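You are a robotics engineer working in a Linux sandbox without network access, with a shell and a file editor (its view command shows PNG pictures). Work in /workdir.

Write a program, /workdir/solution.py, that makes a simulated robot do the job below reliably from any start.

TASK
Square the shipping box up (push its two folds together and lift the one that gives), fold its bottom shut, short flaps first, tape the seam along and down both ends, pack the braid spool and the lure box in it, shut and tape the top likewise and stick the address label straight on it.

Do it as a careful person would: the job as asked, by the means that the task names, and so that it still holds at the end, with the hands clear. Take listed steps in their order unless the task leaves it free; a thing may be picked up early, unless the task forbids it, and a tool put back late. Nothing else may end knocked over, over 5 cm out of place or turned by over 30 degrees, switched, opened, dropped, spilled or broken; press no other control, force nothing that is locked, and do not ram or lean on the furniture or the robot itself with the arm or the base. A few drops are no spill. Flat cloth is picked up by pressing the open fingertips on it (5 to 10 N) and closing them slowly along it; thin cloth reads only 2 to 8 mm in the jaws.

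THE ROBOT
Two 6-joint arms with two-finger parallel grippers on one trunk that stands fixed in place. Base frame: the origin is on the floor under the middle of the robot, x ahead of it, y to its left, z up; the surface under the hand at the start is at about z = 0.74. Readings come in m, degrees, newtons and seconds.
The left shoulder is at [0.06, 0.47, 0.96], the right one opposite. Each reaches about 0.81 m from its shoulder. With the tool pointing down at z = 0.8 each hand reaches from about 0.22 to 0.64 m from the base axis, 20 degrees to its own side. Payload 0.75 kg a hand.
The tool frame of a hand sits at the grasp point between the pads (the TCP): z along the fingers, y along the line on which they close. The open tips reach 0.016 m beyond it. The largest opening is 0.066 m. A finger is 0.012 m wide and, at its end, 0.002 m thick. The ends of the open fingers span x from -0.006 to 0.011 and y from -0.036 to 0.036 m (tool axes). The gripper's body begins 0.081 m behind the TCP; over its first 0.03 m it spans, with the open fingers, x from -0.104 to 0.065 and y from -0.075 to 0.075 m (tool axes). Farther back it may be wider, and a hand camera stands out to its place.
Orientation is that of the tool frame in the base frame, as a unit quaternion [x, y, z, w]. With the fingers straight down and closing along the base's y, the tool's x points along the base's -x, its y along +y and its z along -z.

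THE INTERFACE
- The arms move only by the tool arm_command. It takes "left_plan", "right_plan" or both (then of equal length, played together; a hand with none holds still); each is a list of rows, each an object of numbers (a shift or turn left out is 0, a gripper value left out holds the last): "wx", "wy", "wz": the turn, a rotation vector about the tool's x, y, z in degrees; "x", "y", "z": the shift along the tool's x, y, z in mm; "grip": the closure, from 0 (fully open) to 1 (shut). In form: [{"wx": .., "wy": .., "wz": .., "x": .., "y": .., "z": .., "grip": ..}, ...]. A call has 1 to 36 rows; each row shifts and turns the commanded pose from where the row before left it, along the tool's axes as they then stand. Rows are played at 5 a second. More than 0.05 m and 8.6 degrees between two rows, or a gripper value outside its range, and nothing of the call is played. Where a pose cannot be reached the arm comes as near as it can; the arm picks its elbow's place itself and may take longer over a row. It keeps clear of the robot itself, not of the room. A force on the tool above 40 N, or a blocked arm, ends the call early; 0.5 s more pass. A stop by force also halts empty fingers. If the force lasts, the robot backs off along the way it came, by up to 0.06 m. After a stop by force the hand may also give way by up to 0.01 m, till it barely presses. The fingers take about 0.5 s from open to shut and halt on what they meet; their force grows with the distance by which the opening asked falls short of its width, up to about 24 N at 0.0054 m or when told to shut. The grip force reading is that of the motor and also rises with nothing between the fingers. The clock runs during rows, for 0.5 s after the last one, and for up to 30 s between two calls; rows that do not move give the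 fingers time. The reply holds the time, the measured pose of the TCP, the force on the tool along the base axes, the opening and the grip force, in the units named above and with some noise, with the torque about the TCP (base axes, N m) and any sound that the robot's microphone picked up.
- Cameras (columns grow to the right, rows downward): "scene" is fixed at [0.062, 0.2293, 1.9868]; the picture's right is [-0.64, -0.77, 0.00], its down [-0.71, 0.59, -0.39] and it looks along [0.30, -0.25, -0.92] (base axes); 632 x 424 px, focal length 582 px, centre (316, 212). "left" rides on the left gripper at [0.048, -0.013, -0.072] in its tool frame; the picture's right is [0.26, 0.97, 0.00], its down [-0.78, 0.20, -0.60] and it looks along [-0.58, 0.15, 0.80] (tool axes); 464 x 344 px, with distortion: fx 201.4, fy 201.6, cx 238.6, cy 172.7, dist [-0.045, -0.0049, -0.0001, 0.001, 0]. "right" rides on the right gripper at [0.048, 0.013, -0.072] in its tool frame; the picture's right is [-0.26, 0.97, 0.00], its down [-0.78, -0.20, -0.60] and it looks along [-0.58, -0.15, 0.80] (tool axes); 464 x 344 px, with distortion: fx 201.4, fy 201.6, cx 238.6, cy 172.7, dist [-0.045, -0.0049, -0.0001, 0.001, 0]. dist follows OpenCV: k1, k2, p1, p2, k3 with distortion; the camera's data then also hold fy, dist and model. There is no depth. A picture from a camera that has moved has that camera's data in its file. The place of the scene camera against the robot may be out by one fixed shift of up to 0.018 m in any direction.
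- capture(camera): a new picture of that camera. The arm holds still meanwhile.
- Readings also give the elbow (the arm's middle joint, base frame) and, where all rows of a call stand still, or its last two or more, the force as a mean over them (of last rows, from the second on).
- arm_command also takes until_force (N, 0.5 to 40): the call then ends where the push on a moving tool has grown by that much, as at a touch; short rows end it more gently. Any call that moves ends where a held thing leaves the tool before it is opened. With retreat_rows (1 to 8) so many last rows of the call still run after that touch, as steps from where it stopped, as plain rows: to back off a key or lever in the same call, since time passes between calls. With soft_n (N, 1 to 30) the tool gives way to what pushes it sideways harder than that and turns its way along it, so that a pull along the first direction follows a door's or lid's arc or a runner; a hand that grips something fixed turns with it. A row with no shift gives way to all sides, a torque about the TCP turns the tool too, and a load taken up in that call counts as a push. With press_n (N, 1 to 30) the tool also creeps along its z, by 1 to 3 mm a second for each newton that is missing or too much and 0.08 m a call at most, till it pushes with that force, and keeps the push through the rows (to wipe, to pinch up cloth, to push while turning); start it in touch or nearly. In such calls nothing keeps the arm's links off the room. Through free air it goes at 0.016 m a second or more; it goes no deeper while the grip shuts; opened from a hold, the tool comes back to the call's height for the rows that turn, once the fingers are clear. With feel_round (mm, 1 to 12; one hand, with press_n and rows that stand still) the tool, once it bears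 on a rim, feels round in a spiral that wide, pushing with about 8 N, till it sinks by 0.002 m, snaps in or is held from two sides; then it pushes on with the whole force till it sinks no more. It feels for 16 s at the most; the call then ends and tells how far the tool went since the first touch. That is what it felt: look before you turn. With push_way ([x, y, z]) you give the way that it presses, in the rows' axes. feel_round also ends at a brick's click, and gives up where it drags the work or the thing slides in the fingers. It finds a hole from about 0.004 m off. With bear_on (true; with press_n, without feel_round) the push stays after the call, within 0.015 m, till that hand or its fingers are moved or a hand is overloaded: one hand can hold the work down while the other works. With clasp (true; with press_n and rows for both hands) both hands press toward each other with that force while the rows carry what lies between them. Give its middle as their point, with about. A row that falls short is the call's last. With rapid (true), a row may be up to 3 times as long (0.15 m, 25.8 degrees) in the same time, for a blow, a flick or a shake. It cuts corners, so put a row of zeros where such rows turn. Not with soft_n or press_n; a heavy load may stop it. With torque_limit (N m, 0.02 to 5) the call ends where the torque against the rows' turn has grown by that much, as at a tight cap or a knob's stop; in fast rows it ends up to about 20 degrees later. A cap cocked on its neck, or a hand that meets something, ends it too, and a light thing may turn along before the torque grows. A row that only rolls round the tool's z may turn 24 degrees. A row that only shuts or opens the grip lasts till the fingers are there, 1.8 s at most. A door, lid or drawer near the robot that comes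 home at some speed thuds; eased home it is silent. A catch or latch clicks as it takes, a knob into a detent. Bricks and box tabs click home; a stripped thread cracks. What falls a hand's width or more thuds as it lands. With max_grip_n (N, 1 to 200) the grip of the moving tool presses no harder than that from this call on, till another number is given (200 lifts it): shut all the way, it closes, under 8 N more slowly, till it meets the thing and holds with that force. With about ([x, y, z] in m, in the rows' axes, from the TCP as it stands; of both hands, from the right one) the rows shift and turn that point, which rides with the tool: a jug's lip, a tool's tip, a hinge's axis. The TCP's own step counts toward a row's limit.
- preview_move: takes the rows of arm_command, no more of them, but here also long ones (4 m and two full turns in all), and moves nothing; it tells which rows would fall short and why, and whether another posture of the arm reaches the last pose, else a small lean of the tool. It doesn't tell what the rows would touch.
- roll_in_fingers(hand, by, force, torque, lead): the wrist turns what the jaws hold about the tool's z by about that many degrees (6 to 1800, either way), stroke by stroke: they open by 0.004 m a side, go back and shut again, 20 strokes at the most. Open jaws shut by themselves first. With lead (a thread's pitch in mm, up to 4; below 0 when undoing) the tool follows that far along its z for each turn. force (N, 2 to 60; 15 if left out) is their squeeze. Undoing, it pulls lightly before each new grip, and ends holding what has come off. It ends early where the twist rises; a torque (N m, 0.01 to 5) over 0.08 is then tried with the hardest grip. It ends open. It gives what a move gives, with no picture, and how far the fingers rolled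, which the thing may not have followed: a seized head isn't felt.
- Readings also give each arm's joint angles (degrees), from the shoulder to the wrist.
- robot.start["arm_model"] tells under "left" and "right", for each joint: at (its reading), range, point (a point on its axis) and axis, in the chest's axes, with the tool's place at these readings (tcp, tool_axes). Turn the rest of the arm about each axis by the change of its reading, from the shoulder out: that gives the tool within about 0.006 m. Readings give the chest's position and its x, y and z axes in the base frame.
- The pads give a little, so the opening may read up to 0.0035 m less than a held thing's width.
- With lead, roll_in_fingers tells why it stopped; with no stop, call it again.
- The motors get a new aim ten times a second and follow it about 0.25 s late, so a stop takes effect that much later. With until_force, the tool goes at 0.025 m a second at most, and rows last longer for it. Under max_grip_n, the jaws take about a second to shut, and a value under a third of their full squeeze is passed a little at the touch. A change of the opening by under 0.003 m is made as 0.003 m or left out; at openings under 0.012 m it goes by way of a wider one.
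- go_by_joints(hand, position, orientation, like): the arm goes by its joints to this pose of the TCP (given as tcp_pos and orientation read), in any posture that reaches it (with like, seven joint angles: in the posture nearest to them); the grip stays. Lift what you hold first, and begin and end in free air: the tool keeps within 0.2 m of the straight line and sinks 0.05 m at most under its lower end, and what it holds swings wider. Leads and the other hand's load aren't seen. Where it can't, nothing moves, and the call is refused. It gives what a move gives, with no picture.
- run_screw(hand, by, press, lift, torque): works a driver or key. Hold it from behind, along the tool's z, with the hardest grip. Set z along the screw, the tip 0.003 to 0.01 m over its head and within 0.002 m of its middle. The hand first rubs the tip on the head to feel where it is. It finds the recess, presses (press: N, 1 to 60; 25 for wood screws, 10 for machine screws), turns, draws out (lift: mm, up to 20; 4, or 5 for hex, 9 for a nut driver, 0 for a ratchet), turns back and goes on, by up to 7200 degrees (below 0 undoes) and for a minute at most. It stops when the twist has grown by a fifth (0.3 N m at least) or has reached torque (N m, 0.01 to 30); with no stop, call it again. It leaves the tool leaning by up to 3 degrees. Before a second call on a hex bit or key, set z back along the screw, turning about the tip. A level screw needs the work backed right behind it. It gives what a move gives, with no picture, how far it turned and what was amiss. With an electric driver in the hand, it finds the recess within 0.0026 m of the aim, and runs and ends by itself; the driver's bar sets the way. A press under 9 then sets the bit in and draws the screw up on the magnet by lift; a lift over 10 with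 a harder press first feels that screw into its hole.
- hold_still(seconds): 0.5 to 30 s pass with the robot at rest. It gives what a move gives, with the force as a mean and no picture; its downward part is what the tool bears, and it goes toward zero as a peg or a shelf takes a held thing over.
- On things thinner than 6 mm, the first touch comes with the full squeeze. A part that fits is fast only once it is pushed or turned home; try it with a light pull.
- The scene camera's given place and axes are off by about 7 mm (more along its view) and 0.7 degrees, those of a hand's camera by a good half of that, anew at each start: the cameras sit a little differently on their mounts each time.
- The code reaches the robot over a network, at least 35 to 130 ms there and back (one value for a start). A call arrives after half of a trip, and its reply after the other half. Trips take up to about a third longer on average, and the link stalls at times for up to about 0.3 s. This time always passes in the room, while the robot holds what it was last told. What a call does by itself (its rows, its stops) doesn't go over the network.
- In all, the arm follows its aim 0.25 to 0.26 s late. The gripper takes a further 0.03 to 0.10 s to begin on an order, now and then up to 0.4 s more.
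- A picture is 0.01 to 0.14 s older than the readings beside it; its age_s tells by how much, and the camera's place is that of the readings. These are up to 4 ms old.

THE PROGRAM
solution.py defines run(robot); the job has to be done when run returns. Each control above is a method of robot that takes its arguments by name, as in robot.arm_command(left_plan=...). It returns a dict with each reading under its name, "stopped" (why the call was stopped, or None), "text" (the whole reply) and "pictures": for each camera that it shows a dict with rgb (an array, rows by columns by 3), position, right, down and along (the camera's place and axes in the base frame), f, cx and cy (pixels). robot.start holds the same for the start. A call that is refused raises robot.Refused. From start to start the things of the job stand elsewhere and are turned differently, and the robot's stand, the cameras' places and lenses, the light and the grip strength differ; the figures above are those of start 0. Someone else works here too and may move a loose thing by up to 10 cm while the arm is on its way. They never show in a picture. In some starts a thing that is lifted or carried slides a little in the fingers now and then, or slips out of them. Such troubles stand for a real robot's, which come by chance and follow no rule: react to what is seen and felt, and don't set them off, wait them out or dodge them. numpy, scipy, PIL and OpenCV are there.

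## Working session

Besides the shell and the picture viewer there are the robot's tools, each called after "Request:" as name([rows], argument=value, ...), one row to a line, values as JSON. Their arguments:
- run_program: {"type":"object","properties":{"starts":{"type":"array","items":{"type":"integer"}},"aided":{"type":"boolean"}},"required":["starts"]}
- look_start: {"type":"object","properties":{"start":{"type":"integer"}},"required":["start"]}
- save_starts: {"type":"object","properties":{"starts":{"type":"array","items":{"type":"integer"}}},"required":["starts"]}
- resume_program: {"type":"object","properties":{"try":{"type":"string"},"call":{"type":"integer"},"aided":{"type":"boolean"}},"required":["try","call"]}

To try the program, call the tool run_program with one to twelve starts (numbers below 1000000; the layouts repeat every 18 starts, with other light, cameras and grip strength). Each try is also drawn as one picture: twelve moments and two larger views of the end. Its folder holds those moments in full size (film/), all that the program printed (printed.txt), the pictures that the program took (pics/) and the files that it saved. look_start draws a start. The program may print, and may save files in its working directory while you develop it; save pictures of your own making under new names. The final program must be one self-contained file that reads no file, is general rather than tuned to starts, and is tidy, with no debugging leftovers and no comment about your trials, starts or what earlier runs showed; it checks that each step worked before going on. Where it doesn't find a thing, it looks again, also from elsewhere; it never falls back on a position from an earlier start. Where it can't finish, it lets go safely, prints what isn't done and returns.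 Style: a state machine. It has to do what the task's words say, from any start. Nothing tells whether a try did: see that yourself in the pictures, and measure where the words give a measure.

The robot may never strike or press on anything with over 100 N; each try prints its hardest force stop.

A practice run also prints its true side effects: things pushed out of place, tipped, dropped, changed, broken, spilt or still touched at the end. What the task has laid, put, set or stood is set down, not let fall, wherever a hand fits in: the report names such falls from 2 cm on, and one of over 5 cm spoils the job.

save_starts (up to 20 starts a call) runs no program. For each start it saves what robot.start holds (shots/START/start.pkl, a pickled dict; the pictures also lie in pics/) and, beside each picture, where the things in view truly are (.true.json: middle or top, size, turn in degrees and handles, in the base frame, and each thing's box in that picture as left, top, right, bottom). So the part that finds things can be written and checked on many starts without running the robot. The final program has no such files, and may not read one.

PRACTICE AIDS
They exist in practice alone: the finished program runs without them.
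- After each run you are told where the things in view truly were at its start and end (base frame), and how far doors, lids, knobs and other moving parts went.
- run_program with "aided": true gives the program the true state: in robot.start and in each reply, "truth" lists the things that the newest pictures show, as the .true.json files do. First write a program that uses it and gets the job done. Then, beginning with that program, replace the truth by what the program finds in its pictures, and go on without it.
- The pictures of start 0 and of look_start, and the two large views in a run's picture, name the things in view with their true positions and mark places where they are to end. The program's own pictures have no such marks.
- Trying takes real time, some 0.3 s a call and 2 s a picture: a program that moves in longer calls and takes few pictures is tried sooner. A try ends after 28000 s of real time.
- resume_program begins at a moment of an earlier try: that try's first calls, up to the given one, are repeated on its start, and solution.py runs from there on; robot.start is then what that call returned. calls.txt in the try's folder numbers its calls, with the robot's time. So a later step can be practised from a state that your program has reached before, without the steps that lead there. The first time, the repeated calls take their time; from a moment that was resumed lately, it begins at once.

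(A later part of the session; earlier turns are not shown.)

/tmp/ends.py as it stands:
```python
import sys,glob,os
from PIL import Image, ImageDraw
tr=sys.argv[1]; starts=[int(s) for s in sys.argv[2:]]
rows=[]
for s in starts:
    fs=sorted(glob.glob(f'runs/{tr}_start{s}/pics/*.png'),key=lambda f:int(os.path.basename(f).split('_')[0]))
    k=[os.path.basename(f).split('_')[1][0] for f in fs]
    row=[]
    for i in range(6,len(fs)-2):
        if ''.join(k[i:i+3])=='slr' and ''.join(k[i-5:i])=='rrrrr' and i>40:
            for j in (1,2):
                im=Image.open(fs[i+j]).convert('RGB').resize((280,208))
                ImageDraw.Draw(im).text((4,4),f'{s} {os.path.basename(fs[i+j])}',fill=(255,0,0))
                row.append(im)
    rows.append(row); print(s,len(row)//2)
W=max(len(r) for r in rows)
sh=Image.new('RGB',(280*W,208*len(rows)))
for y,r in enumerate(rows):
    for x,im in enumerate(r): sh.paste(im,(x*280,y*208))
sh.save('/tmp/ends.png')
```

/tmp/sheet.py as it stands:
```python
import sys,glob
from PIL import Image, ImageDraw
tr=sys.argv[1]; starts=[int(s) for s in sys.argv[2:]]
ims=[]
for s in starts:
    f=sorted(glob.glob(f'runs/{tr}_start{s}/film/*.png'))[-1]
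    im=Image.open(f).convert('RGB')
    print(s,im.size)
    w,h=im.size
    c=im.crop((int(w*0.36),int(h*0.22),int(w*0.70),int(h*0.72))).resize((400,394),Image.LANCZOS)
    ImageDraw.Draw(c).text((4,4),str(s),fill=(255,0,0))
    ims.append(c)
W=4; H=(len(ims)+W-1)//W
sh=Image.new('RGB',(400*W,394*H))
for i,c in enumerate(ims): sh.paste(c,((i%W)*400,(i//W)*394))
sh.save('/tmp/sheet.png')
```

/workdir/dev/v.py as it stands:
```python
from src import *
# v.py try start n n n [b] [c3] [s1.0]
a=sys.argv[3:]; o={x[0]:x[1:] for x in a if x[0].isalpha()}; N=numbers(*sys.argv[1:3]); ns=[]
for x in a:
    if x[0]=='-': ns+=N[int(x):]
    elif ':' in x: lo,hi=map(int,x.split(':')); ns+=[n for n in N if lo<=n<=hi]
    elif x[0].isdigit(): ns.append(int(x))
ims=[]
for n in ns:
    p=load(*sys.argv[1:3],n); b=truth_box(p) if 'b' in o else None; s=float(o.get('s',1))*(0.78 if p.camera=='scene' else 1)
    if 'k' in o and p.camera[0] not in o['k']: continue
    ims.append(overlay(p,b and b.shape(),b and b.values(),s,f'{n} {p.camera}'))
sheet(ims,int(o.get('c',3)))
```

Request:
resume_program(try="140_start79", call=300, aided=true)

```text
start 79: the program ran to its end; ended at 801 s after 106 calls; force stops 0; side effects: none; picture: runs/144_start79/film.png
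truly, at the start (base frame, m): shipping box middle [0.4, -0.09, 0.742], turned -90.0 degrees; braid spool middle [0.394, 0.173, 0.76], turned -99.0 degrees; shipping box inside top [0.355, -0.09, 0.828], turned -90.0 degrees; lure box middle [0.249, 0.2, 0.757], turned 90.0 degrees; address label middle [0.52, 0.14, 0.815], turned -90.0 degrees; shipping box front bottom flap middle [0.306, -0.09, 0.742], turned to 0.0 degrees (shut 90.0, open 0.0); shipping box left bottom flap middle [0.31, -0.055, 0.749], turned to 0.0 degrees (shut 90.0, open 0.0); shipping box left wall middle [0.4, -0.055, 0.749], turned to 2.0 degrees (shut 90.0, open 0.0); shipping box back bottom flap middle [0.306, -0.26, 0.752], turned to 0.0 degrees (shut 90.0, open 0.0); label feeder middle [0.546, 0.14, 0.777], turned -90.0 degrees; shipping box back wall middle [0.4, -0.26, 0.752], turned to 178.0 degrees (shut 90.0, open 0.0); shipping box right bottom flap middle [0.31, -0.295, 0.745], turned to -0.0 degrees (shut 90.0, open 0.0); shipping box right wall middle [0.4, -0.295, 0.745], turned to 2.0 degrees (shut 90.0, open 0.0); shipping box front top flap middle [0.494, -0.09, 0.742], turned to 0.0 degrees (shut 90.0, open 0.0); shipping box left top flap middle [0.49, -0.055, 0.749], turned to 0.0 degrees (shut 90.0, open 0.0); shipping box back top flap middle [0.494, -0.26, 0.752], turned to 0.0 degrees (shut 90.0, open 0.0)
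truly, at the end (base frame, m): shipping box middle [0.372, -0.001, 0.792], turned -1.0 degrees; braid spool middle [0.358, -0.111, 0.766], turned -145.0 degrees; lure box middle [0.43, -0.09, 0.765], turned 94.0 degrees; address label middle [0.52, 0.14, 0.815], turned -90.0 degrees; shipping box front top flap middle [0.372, -0.001, 0.886], turned to 0.6 degrees (shut 90.0, open 0.0); shipping box back top flap middle [0.372, -0.174, 0.886], turned to 0.8 degrees (shut 90.0, open 0.0); shipping box left top flap middle [0.249, -0.086, 0.882], turned to -1.2 degrees (shut 90.0, open 0.0); shipping box right top flap middle [0.494, -0.09, 0.882], turned to 0.7 degrees (shut 90.0, open 0.0); shipping box back wall middle [0.372, -0.175, 0.792], turned to 91.2 degrees (shut 90.0, open 0.0); shipping box left wall middle [0.25, -0.086, 0.792], turned to 88.8 degrees (shut 90.0, open 0.0); shipping box right wall middle [0.494, -0.09, 0.792], turned to 88.8 degrees (shut 90.0, open 0.0); shipping box left bottom flap middle [0.294, -0.085, 0.746], turned to 89.9 degrees (shut 90.0, open 0.0); shipping box back bottom flap middle [0.373, -0.131, 0.742], turned to 90.1 degrees (shut 90.0, open 0.0); shipping box right bottom flap middle [0.451, -0.09, 0.746], turned to 89.9 degrees (shut 90.0, open 0.0); red tape gun middle [0.416, -0.494, 0.769], turned 11.0 degrees; label feeder middle [0.546, 0.14, 0.777], turned -90.0 degrees
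truly, parts that move: shipping box front bottom flap turns from 90 (shut) to 0 (open) degrees: 0 at the start, 0 to 90.2 on the way, 90.2 at the end; shipping box left bottom flap turns from 90 (shut) to 0 (open) degrees: 0 at the start, 0 to 89.9 on the way, 89.9 at the end; shipping box left wall turns from 90 (shut) to 0 (open) degrees: 2 at the start, 2 to 88.8 on the way, 88.8 at the end; shipping box back bottom flap turns from 90 (shut) to 0 (open) degrees: 0 at the start, 0 to 90.1 on the way, 90.1 at the end; shipping box back wall turns from 90 (shut) to 0 (open) degrees: 178 at the start, 91.2 to 178 on the way, 91.2 at the end; shipping box right bottom flap turns from 90 (shut) to 0 (open) degrees: -0 at the start, -0 to 89.9 on the way, 89.9 at the end; shipping box right wall turns from 90 (shut) to 0 (open) degrees: 2 at the start, 2 to 88.8 on the way, 88.8 at the end; shipping box front top flap turns from 90 (shut) to 0 (open) degrees: 0 at the start, 0 to 0.6 on the way, 0.6 at the end
Not done: fold the top shut, tape the top, stick the label on
```

```bash
cd /workdir && grep -v "fit \|cap \|thing\|seen\|TAPE" runs/144_start79/log.txt | sed 's/ || .*//; s/ F [-0-9]* [-0-9]* [-0-9]*//' | grep " L \|==\|DROOP\|!!" | cut -c1-150 | sed -n 1,70p
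```

```text
== pick_item end 1 at call 300 cpu 0
#301 t629 |l 358 245 1018 e -2 2 0 w66.0 g0 B 394 173 760 y-99 t0 L 249 200 757 y90 t0
== pick_item end 1 at call 303 cpu 2
#313 t646 |l 254 176 766 e -1 1 -3 w49.0 g3 L 254 201 758 y92 t1
#315 t647 |l 270 177 778 e -1 2 -1 w46.0 g4 L 268 201 763 y93 t9
#316 t650 |l 270 177 997 e 0 2 -3 w44.7 g2 L 266 195 962 y100 t40
== place_item end 1 at call 316 cpu 5
#317 t653 |l 412 -13 991 e -3 4 3 w44.7 g2 L 420 1 954 y82 t44
      DROOP 40
== put_item_back end 1 at call 319 cpu 5
== place_box end 1 at call 323 cpu 5
== pick_item end 1 at call 328 cpu 8
#329 t682 |l 338 146 1016 e -2 3 -1 w65.5 g0 L 269 203 757 y92 t0
#337 t696 |l 274 180 766 e 0 2 -3 w46.2 g4 L 274 203 758 y95 t0
#339 t699 |l 274 180 988 e -1 2 -2 w44.5 g4 L 274 202 960 y94 t24
== place_item end 1 at call 339 cpu 12
#340 t702 |l 416 -18 990 e 0 3 1 w44.5 g4 L 424 0 959 y84 t31
      DROOP 28
== put_item_back end 1 at call 342 cpu 13
== place_box end 1 at call 346 cpu 13
== pick_item end 1 at call 351 cpu 16
#352 t731 |l 359 245 1016 e -1 1 -1 w66.0 g0 L 275 203 757 y93 t0
#361 t745 |l 280 178 768 e -1 -1 -1 w45.2 g16 L 279 204 757 y96 t0
#363 t748 |l 278 178 989 e -4 -1 -1 w45.0 g16 L 278 204 978 y95 t0
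== place_item end 1 at call 363 cpu 20
#364 t751 |l 416 -19 991 e 0 2 3 w45.0 g15 L 420 6 977 y91 t17
      DROOP 11
#367 t752 |l 411 -106 988 e -1 0 5 w45.0 g16 LIMl 0 L 415 -82 973 y90 t18
#368 t754 |l 412 -105 919 e 1 1 5 w45.0 g16 LIMl 1 L 416 -79 906 y91 t15
#369 t755 |l 411 -104 896 e 1 0 12 w45.0 g15 LIMl 0 L 414 -78 884 y92 t16
#370 t756 |l 411 -107 866 e -1 0 8 w45.0 g15 LIMl 0 L 414 -81 853 y92 t15
#371 t757 |l 407 -105 826 e -6 5 -5 w45.0 g15 LIMl 0 L 410 -78 814 y92 t13
#372 t758 |l 410 -112 805 e -4 -1 0 w45.0 g16 LIMl 0 L 413 -85 793 y92 t14
#373 t759 |l 414 -115 782 e -1 -2 4 w45.0 g15 LIMl 0 L 417 -89 770 y92 t15
#374 t760 |l 416 -116 782 e 1 -4 4 w45.0 g15 LIMl 0 L 419 -90 770 y91 t15
#376 t762 |l 416 -115 780 e 0 -2 2 w56.0 g0 LIMl 0 L 423 -91 765 y92 t0
#377 t764 |l 406 -101 890 e -2 2 -4 w56.0 g0 LIMl 0 L 421 -90 765 y90 t0
== pick_item end 1 at call 378 cpu 20
== place_item end 1 at call 391 cpu 21
#404 t797 |l 354 -113 776 e -3 -1 -2 w65.8 g0 B 358 -111 766 y-145 t4 L 430 -90 765 y94 t0
== shut_end end 1 at call 406 cpu 22
```

```bash
cd /workdir && python3 /tmp/sheet.py 142 236 237 238 239 240 242 243 244 245 246 247; python3 /tmp/ends.py 142 236 237 238 239 240 242 243 244 245 246 247; grep -n go_by runs/142_start245/calls.txt; grep -n go_by runs/142_start236/calls.txt;  ls runs/142_start245/pics | grep png | tr '\n' ' ' | sed 's/.png//g' | cut -c500-1300
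```

```text
236 (640, 400)
237 (640, 400)
238 (640, 400)
239 (640, 400)
240 (640, 400)
242 (640, 400)
243 (640, 400)
244 (640, 400)
245 (640, 400)
246 (640, 400)
247 (640, 400)
236 3
237 2
238 2
239 2
240 2
242 2
243 2
244 2
245 1
246 2
247 2
1:1 1.7 s go_by_joints
2:2 3.8 s go_by_joints
43:43 113.5 s go_by_joints
44:44 114.3 s go_by_joints
275:275 556.1 s go_by_joints
276:276 556.9 s go_by_joints
1:1 1.5 s go_by_joints
2:2 3.5 s go_by_joints
43:43 111.6 s go_by_joints
44:44 112.5 s go_by_joints
ne 226_right 232_right 239_right 240_left 242_right 243_left 250_right 251_left 253_right 254_left 260_right 261_left 265_scene 268_right 271_right 278_right 280_right 282_right 284_right 287_right 289_right 291_right 293_right 295_right 297_right 308_right 317_right 320_right 321_scene 323_right 327_right 334_right 343_right 347_scene 348_left 349_right 352_scene 371_scene 372_left 373_right 376_left 377_scene 382_left 386_left 389_scene 390_left 403_left 404_scene 408_left 412_left 416_scene 417_left 430_scene 431_left 432_right 440_scene 441_left 442_right 444_scene 450_scene 451_left 452_right 490_scene 492_right 493_scene 495_right 500_right 506_right 507_left 509_right 510_left 517_right 518_left 520_right 521_left 527_right 528_left 532_scene 535_right 538_right 545_right 547_right 5
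```

View /tmp/sheet.png

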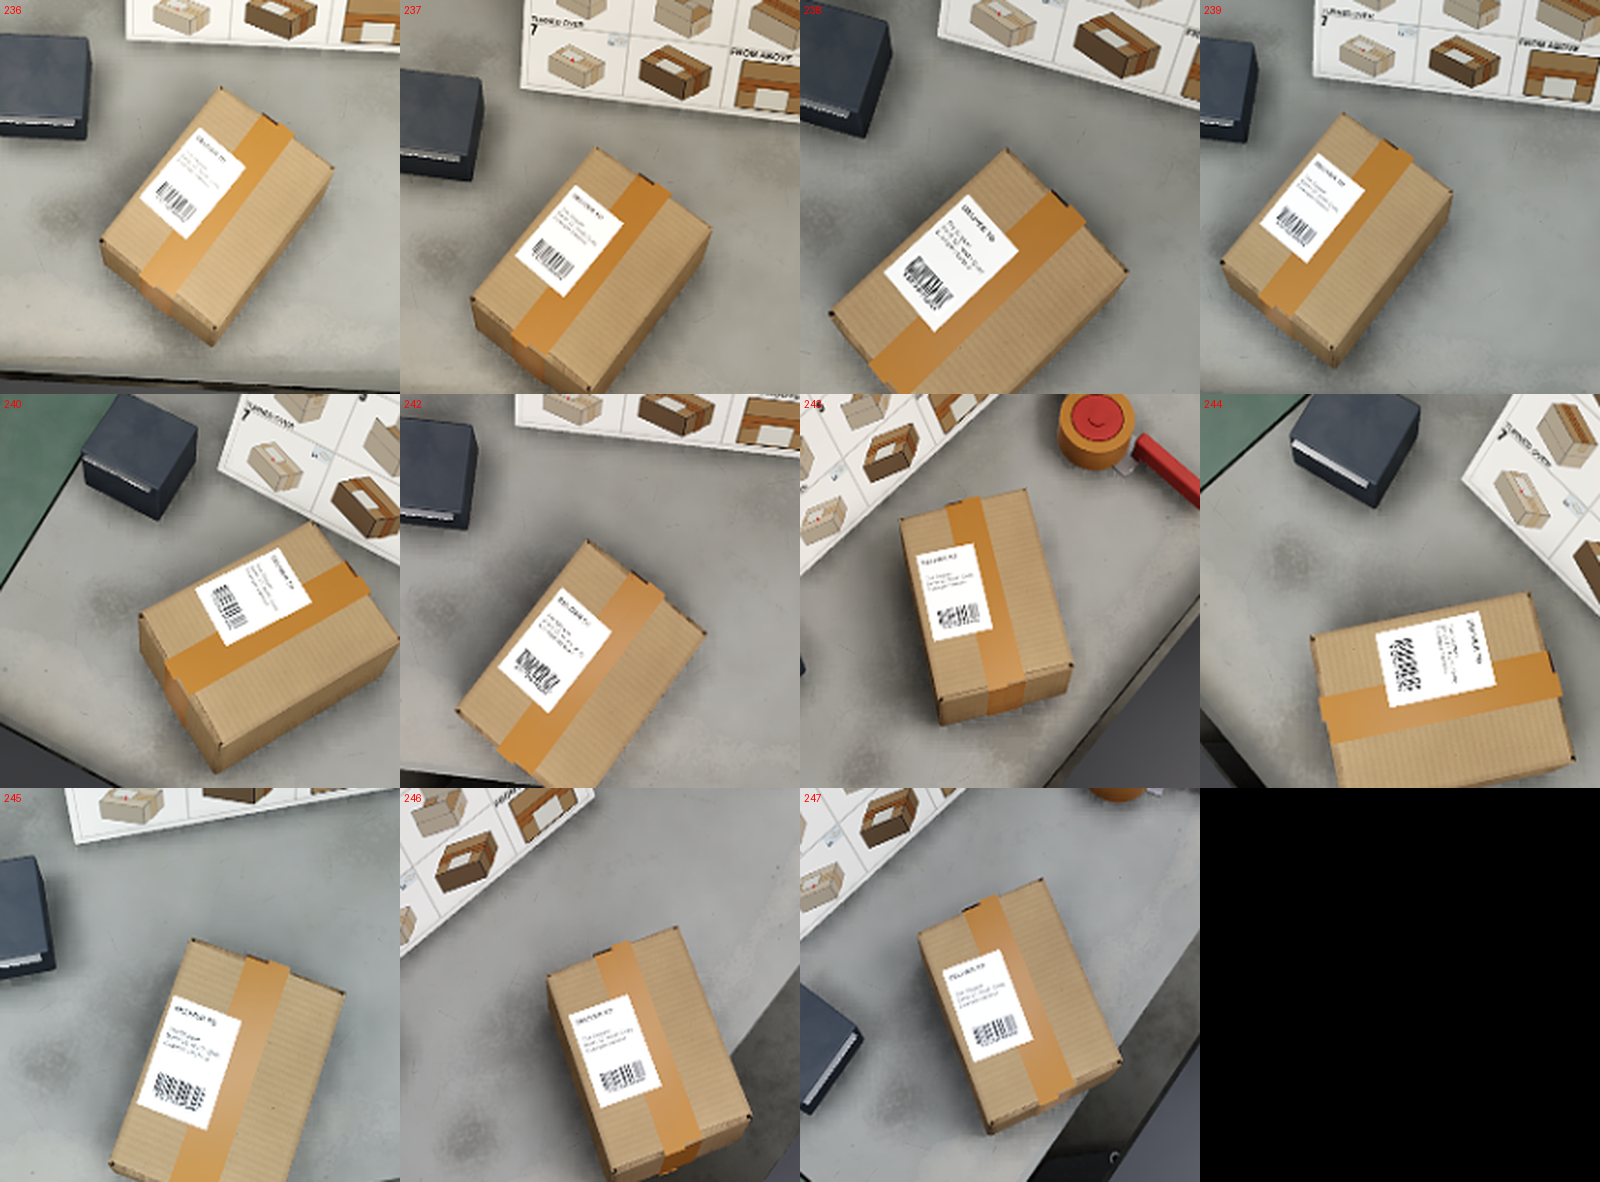

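View /tmp/ends.png

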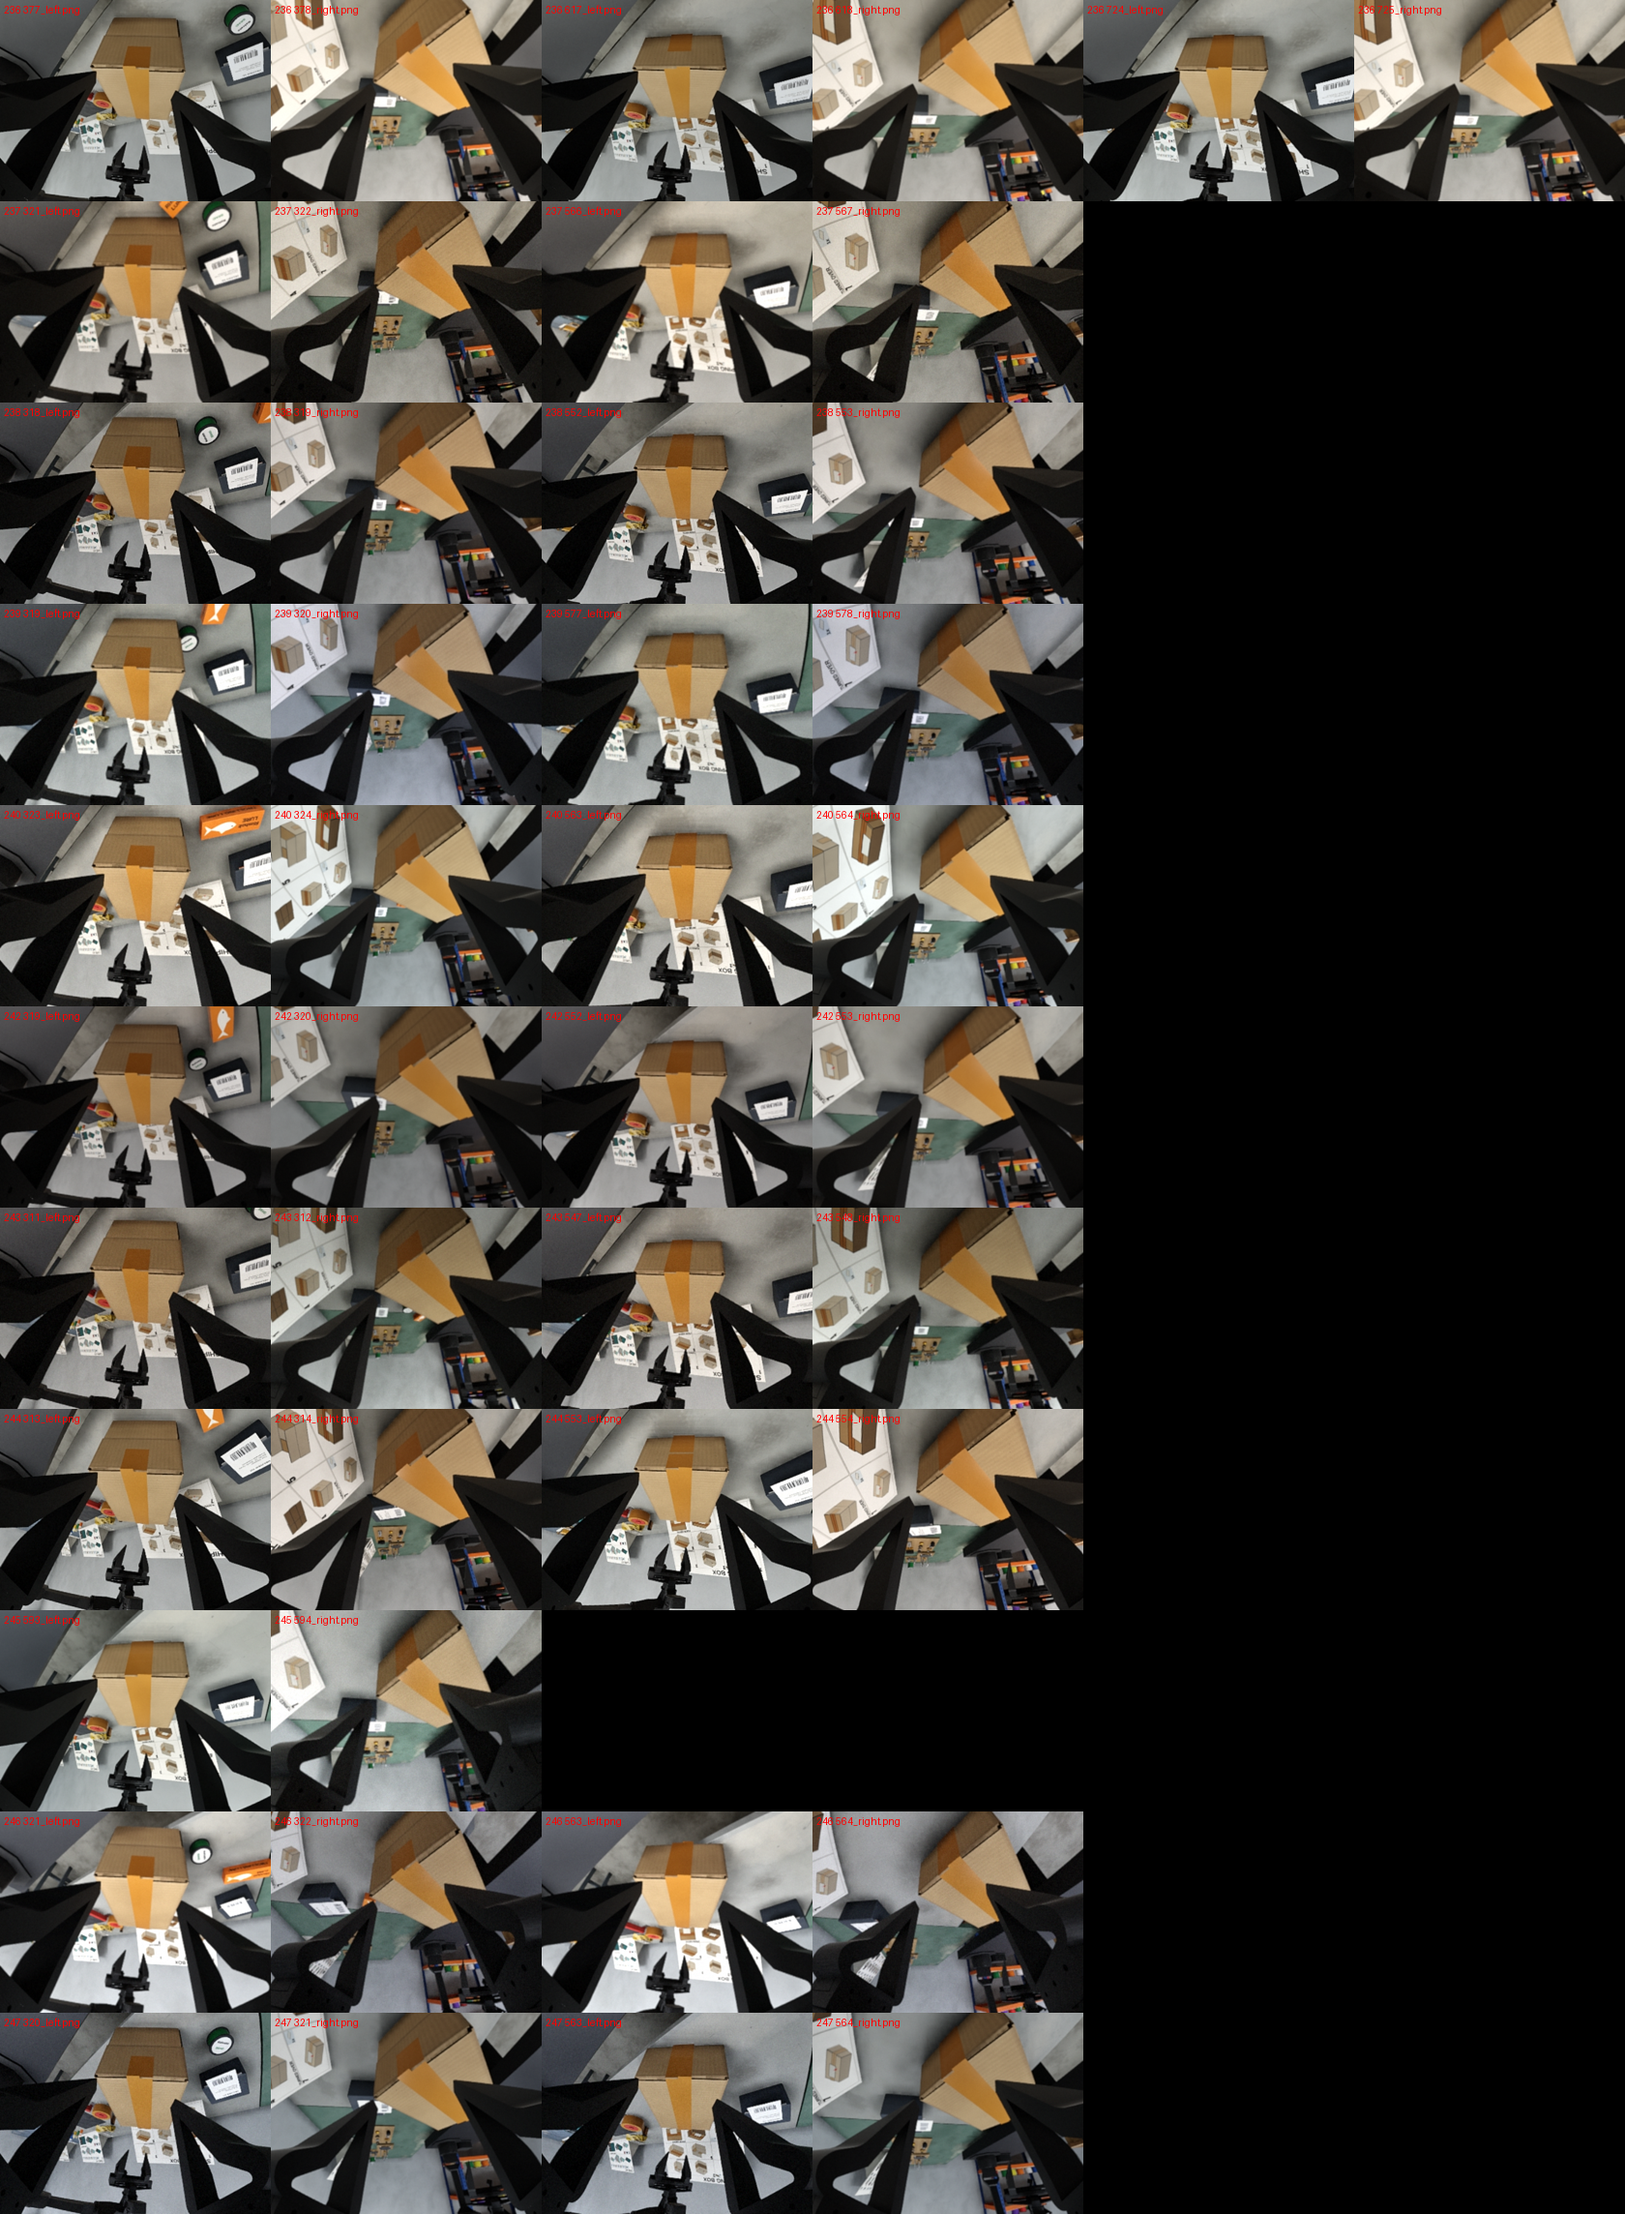

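```bash
cd /workdir && cat > /tmp/m.py <<'E'
import sys,glob
from PIL import Image,ImageDraw
d=glob.glob(f'/workdir/runs/{int(sys.argv[1]):03d}_start{sys.argv[2]}')[0]+'/pics/'
n=[glob.glob(d+f'{int(k):03d}_*.png')[0] for k in sys.argv[3:]]
c=min(len(n),4); S=Image.new('RGB',(c*400,-(-len(n)//c)*290))
for i,k in enumerate(n):
    im=Image.open(k).convert('RGB').resize((400,290)); ImageDraw.Draw(im).text((3,3),k.split('/')[-1],fill='yellow'); S.paste(im,(i%c*400,i//c*290))
S.save('/tmp/a.png')
E
python3 /tmp/m.py 142 245 308 317 320 321; cat dev/X | head -30; grep -n "^==" runs/140_start232/log.txt | sed -n 8,22p; cat dev/x_yaw.py
```

```text
#!/bin/bash
awk -v lo=$3 -v hi=$4 '/^#/{n=substr($1,2)+0} n>=lo&&n<=hi' /workdir/runs/$1_start$2/log.txt | grep -v ' cap \|  fit \|roller' | sed -E 's/ t[0-9]+ \|r [-0-9]+ [-0-9]+ [-0-9]+//; s/ \|\|.*//; s/ +!! None//; s/ F [-0-9]* [-0-9]* [-0-9]*//; s/GUN //' | sed -E ':a;N;$!ba;s/\n \[.heard: ([a-z, ]*).\]/ <\1>/g' | cut -c1-130
168:== take_front_flap end 0 at call 123 cpu 26
178:== open_box end 0 at call 130 cpu 26
186:== check_square end 0 at call 137 cpu 26
196:== fold_short_flaps end 0 at call 141 cpu 29
212:== fold_long_flaps end 0 at call 151 cpu 32
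249:== check_flaps end 0 at call 187 cpu 32
254:== fetch_gun end 0 at call 188 cpu 33
281:== start_tape end 0 at call 202 cpu 35
322:== finish_tape end 0 at call 230 cpu 37
394:== return_gun end 0 at call 268 cpu 39
410:== check_gun end 0 at call 281 cpu 39
417:== check_tape end 0 at call 283 cpu 40
432:== hold_flaps end 0 at call 288 cpu 41
440:== check_flaps end 0 at call 295 cpu 41
445:== fetch_gun end 0 at call 296 cpu 42

_ga=gun_axes; D.yaw=D.roll=0
def gun_axes(S,tilt): return rot(Z,D.yaw)@rot(S[:,0],D.roll)@_ga(S,tilt)
def start_tape(self):
    self.aside = 0.0
    self.body.swing(0.9, right=self.gun_pose(0.16, 0.035, 0))
    self.see_roller('left')
    self.roll(0.165, -0.015, -10, step=0.015)
    self.see_roller('left')
    self.brace(3)
    for D.yaw in (4,-4,8,-8,0):
        log('YAW',D.yaw)
        self.roll(0.155, -0.05, -15, step=0.015)
        for up,tilt in ((-0.048,-14),(-0.042,-12),(-0.022,-7)): self.roll(0.136, up, tilt, (-3.3, 0), 6.5)
        self.eyes.take('scene')
        self.roll(0.16, -0.03, -10, step=0.015)
Job.start_tape=start_tape
```

View /tmp/a.png

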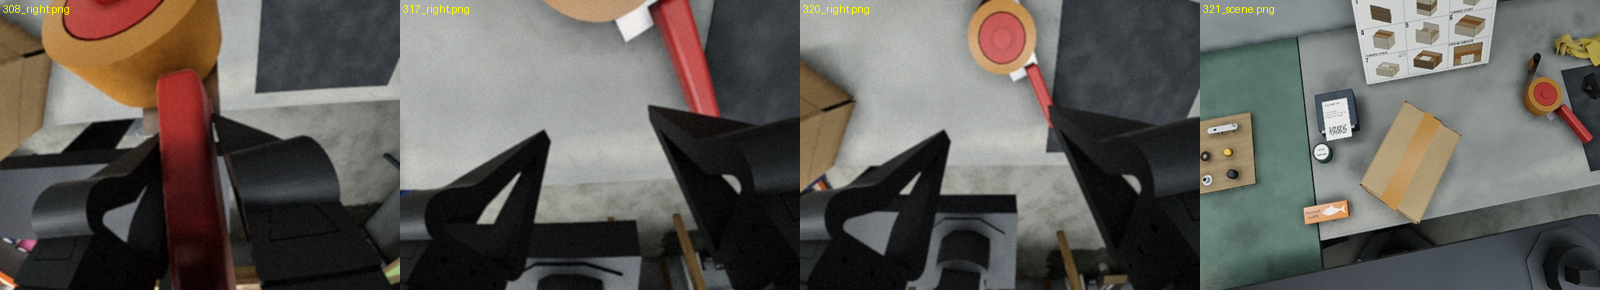

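```bash
cd /workdir && dev/X 140 232 198 268; echo; grep -n "^==" runs/140_start220/log.txt | grep "_tape" | head -3
```

```text
#198 e -2 -3 0 w24.3 g10 -6 -2 -2 psi 90 de -10
      GAS right -2/0.74 -24/0.44 49/0.10 True
#200 e -1 -1 0 w22.0 g9 8 -1 -2 psi 40 de 0 Q 436 -72 -153 tilt 28 off 29
#201 e -2 -1 0 w21.9 g20 8 0 -2 psi 41 de -1 Q 438 -73 -152 tilt 29 off 29
#202 e 1 0 -2 w21.9 g20 8 0 -2 psi 40 de 0 Q 316 -190 0 tilt 29 off 29
== start_tape end 0 at call 202 cpu 35
#203 e -1 -5 -2 w21.9 g20 11 0 -4 psi 40 de 0 Q 151 -9 34 tilt -3 off 2
#204 e 1 2 1 w21.9 g20 10 -1 -4 psi 40 de -0 Q 161 -2 35 tilt 0 off 2
#207 e 1 -2 3 w21.9 g20 11 -1 -4 psi 40 de -0 Q 168 -17 -9 tilt -10 off -0
#210 e 1 -1 3 w21.9 g20 11 0 -3 psi 40 de 0 Q 158 -15 -45 tilt -14 off -0
#211 t471 |l 397 -112 947 e 5 -4 18 w65.9 g0
#212 e -1 1 -6 w23.8 g20 12 0 -2 psi 40 de 7 Q 135 -17 -52 tilt -14 off -1
#213 e -1 0 -9 w23.8 g20 11 0 -2 psi 40 de 7 Q 136 -17 -48 tilt -12 off -2
#214 e -3 3 -1 w24.5 g20 12 -1 -3 psi 41 de 8 Q 136 -14 -41 tilt -11 off -1
#215 e -4 6 1 w25.3 g20 11 -2 -2 psi 41 de 10 Q 137 -12 -41 tilt -10 off -2
#216 e -6 10 2 w26.7 g20 11 -3 -2 psi 42 de 12 Q 137 -16 -41 tilt -10 off -3
#217 e -8 11 0 w28.1 g20 11 -3 -3 psi 43 de 14 Q 135 -23 -43 tilt -9 off -4
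#218 e -6 10 -5 w28.1 g20 11 -3 -2 psi 43 de 13 Q 135 -23 -26 tilt -5 off -5
#219 e -5 10 -8 w28.1 g21 11 -3 -2 psi 43 de 14 Q 136 -21 -5 tilt 2 off -5
#222 e -5 12 -4 w21.8 g18 17 0 -2 psi 42 de 1 Q 111 -6 14 tilt -0 off -2
#225 t486 |l 389 -115 947 e -2 -8 18 w65.9 g0
#226 e 3 3 -4 w21.8 g18 17 0 -3 psi 42 de 1 Q 105 -9 19 tilt 2 off -1
#227 e 3 0 -3 w21.8 g18 17 0 -2 psi 42 de 0 Q 101 -13 15 tilt 1 off -1 <rip>
#228 e 2 -1 0 w21.8 g18 17 0 -3 psi 43 de -1 Q 73 -12 15 tilt 1 off -1 <rip>
== finish_tape end 0 at call 230 cpu 37
#231 t492 |l 384 -103 973 e 0 -2 -5 w65.9 g0
#232 t495 |l 405 -36 971 e 2 1 2 w65.9 g0
#233 t496 |l 403 -39 947 e 0 -3 16 w66.0 g0
      seen 391 -112 876 yaw -34 up -1.00 c87 [90 90 90 90 0 0 0 0] ERR 5 1 0 [0.  0.  1.9] c-0
#235 e 1 -2 -1 w21.8 g18 16 1 -3 psi 45 de -0 Q 44 -6 15 tilt 10 off -2 <rip, rip>
#236 e 1 -1 0 w21.8 g18 16 1 -4 psi 46 de -0 Q 1 -7 15 tilt 18 off -2 <rip>
#238 e 3 -2 -2 w21.9 g18 16 2 -4 psi 46 de 3 Q -30 -8 15 tilt 27 off -2 <rip>
#239 e 3 -1 0 w22.0 g18 16 2 -4 psi 45 de 3 Q -72 -7 15 tilt 33 off -2 <rip>
#241 e 2 0 -2 w22.1 g18 16 2 -6 psi 46 de 3 Q -107 -13 15 tilt 45 off -2 <rip, rip>
#242 e 2 0 0 w22.1 g18 15 2 -5 psi 46 de 3 Q -120 -8 14 tilt 56 off -1
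#243 e -1 0 -7 w21.9 g18 17 2 -5 psi 46 de -2 Q -148 -17 -15 tilt 57 off -2
#244 e 8 -3 -5 w21.9 g18 17 2 -5 psi 46 de -2 Q -137 -17 -24 tilt 64 off -3
#245 t516 |l 403 -40 947 e 0 -3 16 w65.9 g0
#246 e 7 -3 -3 w22.1 g18 16 2 -5 psi 47 de -3 Q -137 -18 -23 tilt 66 off -4
#248 e 6 -3 -4 w22.4 g19 17 2 -5 psi 46 de -4 Q -138 -16 -27 tilt 65 off -3
#250 e 6 -4 -7 w23.0 g20 17 2 -5 psi 46 de -6 Q -138 -17 -33 tilt 64 off -3
#252 e 9 -4 -7 w23.5 g20 17 2 -6 psi 48 de -7 Q -139 -23 -37 tilt 62 off -6
#254 e 9 -4 -8 w23.4 g20 17 3 -7 psi 49 de -8 Q -139 -25 -38 tilt 62 off -6
#256 e 9 -4 -8 w23.8 g20 17 3 -6 psi 50 de -8 Q -138 -27 -39 tilt 62 off -7
#258 e 10 -6 -1 w24.1 g20 17 3 -6 psi 51 de -9 Q -140 -31 -46 tilt 60 off -8
#260 e 11 -6 -1 w24.2 g20 17 4 -7 psi 51 de -9 Q -141 -32 -57 tilt 60 off -9
#262 e 12 -6 0 w24.4 g20 17 4 -7 psi 52 de -10 Q -142 -35 -68 tilt 60 off -10
#264 e 12 -6 -1 w24.5 g21 17 4 -7 psi 52 de -10 Q -142 -36 -75 tilt 59 off -10
#266 e 0 0 -10 w24.5 g20 17 4 -7 psi 53 de -10 Q -203 -37 -73 tilt 49 off -9 <snap>
#267 e 1 3 -8 w23.2 g19 18 4 -5 psi 50 de -7 Q -215 -24 -16 tilt 29 off -7
#268 e 1 4 -6 w22.7 g20 20 3 -3 psi 44 de -5 Q -239 -6 61 tilt 10 off -1
== return_gun end 0 at call 268 cpu 39

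274:== start_tape end 0 at call 201 cpu 21
314:== finish_tape end 0 at call 225 cpu 23
410:== check_tape end 0 at call 278 cpu 25
```

```bash
cd /workdir && dev/X 140 220 209 262; dev/X 140 79 205 250 | head -40; python3 dev/v.py 140 232 220 221 229 230 247 251 284 285 286 c3 2>&1 | tail -3
```

```text
#209 e 1 -1 3 w21.8 g21 9 -1 -2 psi 40 de -0 Q 159 -7 -43 tilt -15 off 0
#210 t471 |l 392 -107 946 e 3 -4 18 w65.9 g0
#211 e -1 1 -4 w23.4 g21 9 -1 -1 psi 40 de 7 Q 136 -11 -48 tilt -14 off -1 <rip>
#212 e -1 0 -4 w23.4 g21 9 0 -1 psi 40 de 7 Q 136 -8 -42 tilt -12 off -1
#213 e 0 1 -6 w23.4 g21 9 0 -1 psi 40 de 7 Q 136 -7 -24 tilt -8 off -1 <rip>
#214 e 1 1 -7 w23.4 g21 9 0 0 psi 40 de 7 Q 136 -7 -3 tilt -0 off -2 <rip>
#217 e -4 9 -2 w21.8 g21 10 0 0 psi 40 de -1 Q 110 2 19 tilt -3 off -0
#220 t481 |l 385 -111 947 e -4 -8 18 w65.9 g0
#221 e 3 0 -2 w21.8 g21 10 0 0 psi 40 de 0 Q 105 -5 20 tilt 0 off 0
#222 e 2 -3 -3 w21.8 g21 10 0 0 psi 41 de -0 Q 102 -12 14 tilt 0 off -1 <rip>
#223 e 2 -4 0 w21.8 g21 10 0 0 psi 40 de -0 Q 78 -8 15 tilt 1 off -1 <rip>
== finish_tape end 0 at call 225 cpu 23
#226 t487 |l 380 -98 973 e -2 -2 -5 w65.9 g0
#227 t490 |l 408 -31 968 e 2 1 -1 w65.9 g0
#228 t491 |l 406 -33 947 e 0 -2 16 w65.9 g0
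      seen 388 -107 876 yaw -37 up -1.00 c88 [90 90 90 90 0 0 0 0] ERR -6 -1 0 [ 0.   0.  -0.5] c1
#230 e 2 -4 -1 w21.8 g21 10 1 -1 psi 41 de -0 Q 41 -3 15 tilt 10 off -1 <rip, rip>
#231 e 1 -4 0 w21.8 g21 10 2 -1 psi 41 de -0 Q -2 -3 15 tilt 17 off -1 <rip>
#233 e 3 -3 0 w21.8 g21 10 2 0 psi 40 de 0 Q -39 0 14 tilt 24 off -1 <rip>
#234 e 3 -2 1 w21.8 g21 10 2 0 psi 40 de 0 Q -83 1 14 tilt 30 off -1 <rip>
#236 e 2 -1 1 w21.8 g21 10 2 -1 psi 41 de 0 Q -119 0 14 tilt 41 off -1 <rip>
#237 e 0 -1 -3 w21.8 g21 10 2 -1 psi 40 de -0 Q -135 1 1 tilt 50 off -1
#238 e 0 -1 -1 w21.8 g21 10 2 -1 psi 40 de -1 Q -145 0 -7 tilt 58 off -1
#239 e 8 -4 0 w21.8 g21 10 2 -2 psi 41 de -1 Q -136 -4 -17 tilt 65 off -3
#240 t511 |l 405 -34 947 e 0 -2 16 w65.9 g0
#241 e 6 -4 4 w22.1 g21 10 2 -2 psi 40 de -2 Q -137 -1 -17 tilt 66 off -2
#243 e 6 -3 1 w22.1 g20 10 3 -2 psi 41 de -3 Q -137 -2 -20 tilt 66 off -3
#245 e 5 -4 -1 w22.4 g21 10 3 -2 psi 40 de -3 Q -137 -2 -23 tilt 66 off -2
#247 e 6 -4 -3 w22.7 g21 11 2 -1 psi 41 de -5 Q -136 -2 -28 tilt 64 off -3
#249 e 8 -4 -3 w23.4 g21 11 2 -1 psi 40 de -7 Q -137 -1 -33 tilt 62 off -3 <rip>
#251 e 9 -4 3 w23.4 g21 11 2 -2 psi 41 de -7 Q -138 -1 -39 tilt 62 off -3 <rip>
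#253 e 9 -4 5 w23.4 g21 11 2 -1 psi 40 de -7 Q -137 2 -48 tilt 62 off -2
#255 e 9 -4 5 w23.4 g21 11 2 -2 psi 40 de -7 Q -137 0 -59 tilt 62 off -2
#257 e 8 -4 2 w23.4 g21 10 2 -2 psi 40 de -7 Q -137 0 -61 tilt 62 off -2
#259 e 9 -4 5 w23.4 g21 11 2 -2 psi 40 de -7 Q -137 -1 -65 tilt 62 off -2
#261 e 1 -2 -5 w23.4 g21 11 2 -1 psi 41 de -7 Q -190 -2 -65 tilt 51 off -2
#262 e 1 0 -6 w23.4 g21 11 2 0 psi 41 de -6 Q -212 1 -16 tilt 29 off -1
#205 e -1 -1 3 w21.7 g33 7 -1 -2 psi 40 de 0 Q 170 0 -10 tilt -9 off 0
#208 e -2 -1 3 w21.7 g33 7 -1 -2 psi 40 de 0 Q 159 -2 -46 tilt -14 off -0
#209 t455 |l 397 -102 947 e 3 -2 18 w66.0 g0
#210 e -2 -2 -4 w23.0 g33 7 0 -2 psi 40 de 6 Q 137 -4 -49 tilt -15 off -1 <rip>
#211 e -1 -4 -10 w23.0 g33 7 0 -2 psi 40 de 6 Q 135 -5 -48 tilt -13 off -2
#212 e 0 -3 -9 w23.0 g33 7 0 -2 psi 41 de 6 Q 137 -3 -28 tilt -8 off -2 <rip>
#213 e 0 -1 -6 w23.0 g33 8 0 -1 psi 40 de 6 Q 137 3 -4 tilt -0 off -2 <rip>
#216 e -5 10 -4 w21.7 g32 8 0 -1 psi 40 de 1 Q 115 10 15 tilt -1 off -0 <rip>
#219 t464 |l 390 -107 947 e -5 -6 19 w66.0 g0
#220 e 2 0 -2 w21.7 g32 8 0 0 psi 40 de 2 Q 111 1 18 tilt 2 off -0
#221 e 2 -3 -1 w21.7 g32 8 0 0 psi 40 de 1 Q 108 -1 14 tilt 2 off -0
#222 e 2 -4 0 w21.7 g32 8 0 -1 psi 40 de 1 Q 82 -2 15 tilt 2 off -0 <rip>
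== finish_tape end 0 at call 224 cpu 31
#225 t470 |l 384 -94 974 e -2 0 -4 w66.0 g0
#226 t472 |l 400 -27 971 e 0 2 2 w66.0 g0 <rip>
#227 t473 |l 399 -30 947 e -1 -1 16 w66.0 g0
      seen 385 -106 876 yaw -33 up -1.00 c88 [90 90 90 90 0 0 0 0] ERR 0 -1 0 [0.  0.  2.1] c-0
#229 e 1 -2 -3 w21.7 g32 8 -1 -1 psi 40 de 0 Q 44 1 15 tilt 10 off 0 <rip>
#230 e 1 0 0 w21.7 g32 8 -1 0 psi 40 de 1 Q 3 3 15 tilt 19 off 0 <rip>
#232 e 1 -2 0 w21.7 g32 8 -1 0 psi 40 de 0 Q -37 1 14 tilt 24 off 1 <rip>
#233 e 1 1 1 w21.7 g33 9 0 1 psi 40 de 1 Q -79 1 15 tilt 31 off 1 <rip, rip>
#235 e 0 2 1 w21.7 g32 9 -1 0 psi 40 de 1 Q -114 0 15 tilt 42 off 1 <rip>
#236 e -5 3 -4 w21.7 g33 9 0 0 psi 41 de 1 Q -135 -3 2 tilt 51 off 1
#237 e -3 1 -3 w21.7 g32 9 0 1 psi 40 de 0 Q -143 -4 -6 tilt 59 off 1
#238 e 4 -1 0 w21.7 g32 9 0 1 psi 41 de -0 Q -137 -6 -16 tilt 66 off 0
#239 t492 |l 400 -30 947 e 0 -1 16 w66.0 g0
#240 e 2 -1 3 w21.7 g32 8 0 0 psi 41 de -1 Q -137 -5 -14 tilt 67 off 0
#242 e 1 0 2 w21.7 g32 9 0 1 psi 41 de -1 Q -138 -5 -15 tilt 67 off 0 <rip>
#244 e 1 -2 2 w21.7 g33 9 0 0 psi 40 de -2 Q -138 -4 -26 tilt 66 off 1 <rip>
#246 e 0 -2 1 w22.0 g33 9 0 1 psi 41 de -1 Q -137 -5 -37 tilt 67 off 1
#248 e 0 -2 2 w22.0 g33 9 0 0 psi 40 de -2 Q -138 -3 -45 tilt 67 off 1
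#250 e -2 -2 1 w22.0 g33 9 0 0 psi 40 de -2 Q -137 -4 -46 tilt 67 off 1 <rip>
    d=glob.glob(f'/workdir/runs/{int(t):03d}_start{s}')[0]; cam,rgb,f,c,pose,tool,screens,truth=pickle.load(open(f'{d}/p{int(n):04d}.pkl','rb'))
                                                                                                            ~~~~^^^^^^^^^^^^^^^^^^^^^^^^^^^^^^^
FileNotFoundError: [Errno 2] No such file or directory: '/workdir/runs/140_start232/p0284.pkl'
```

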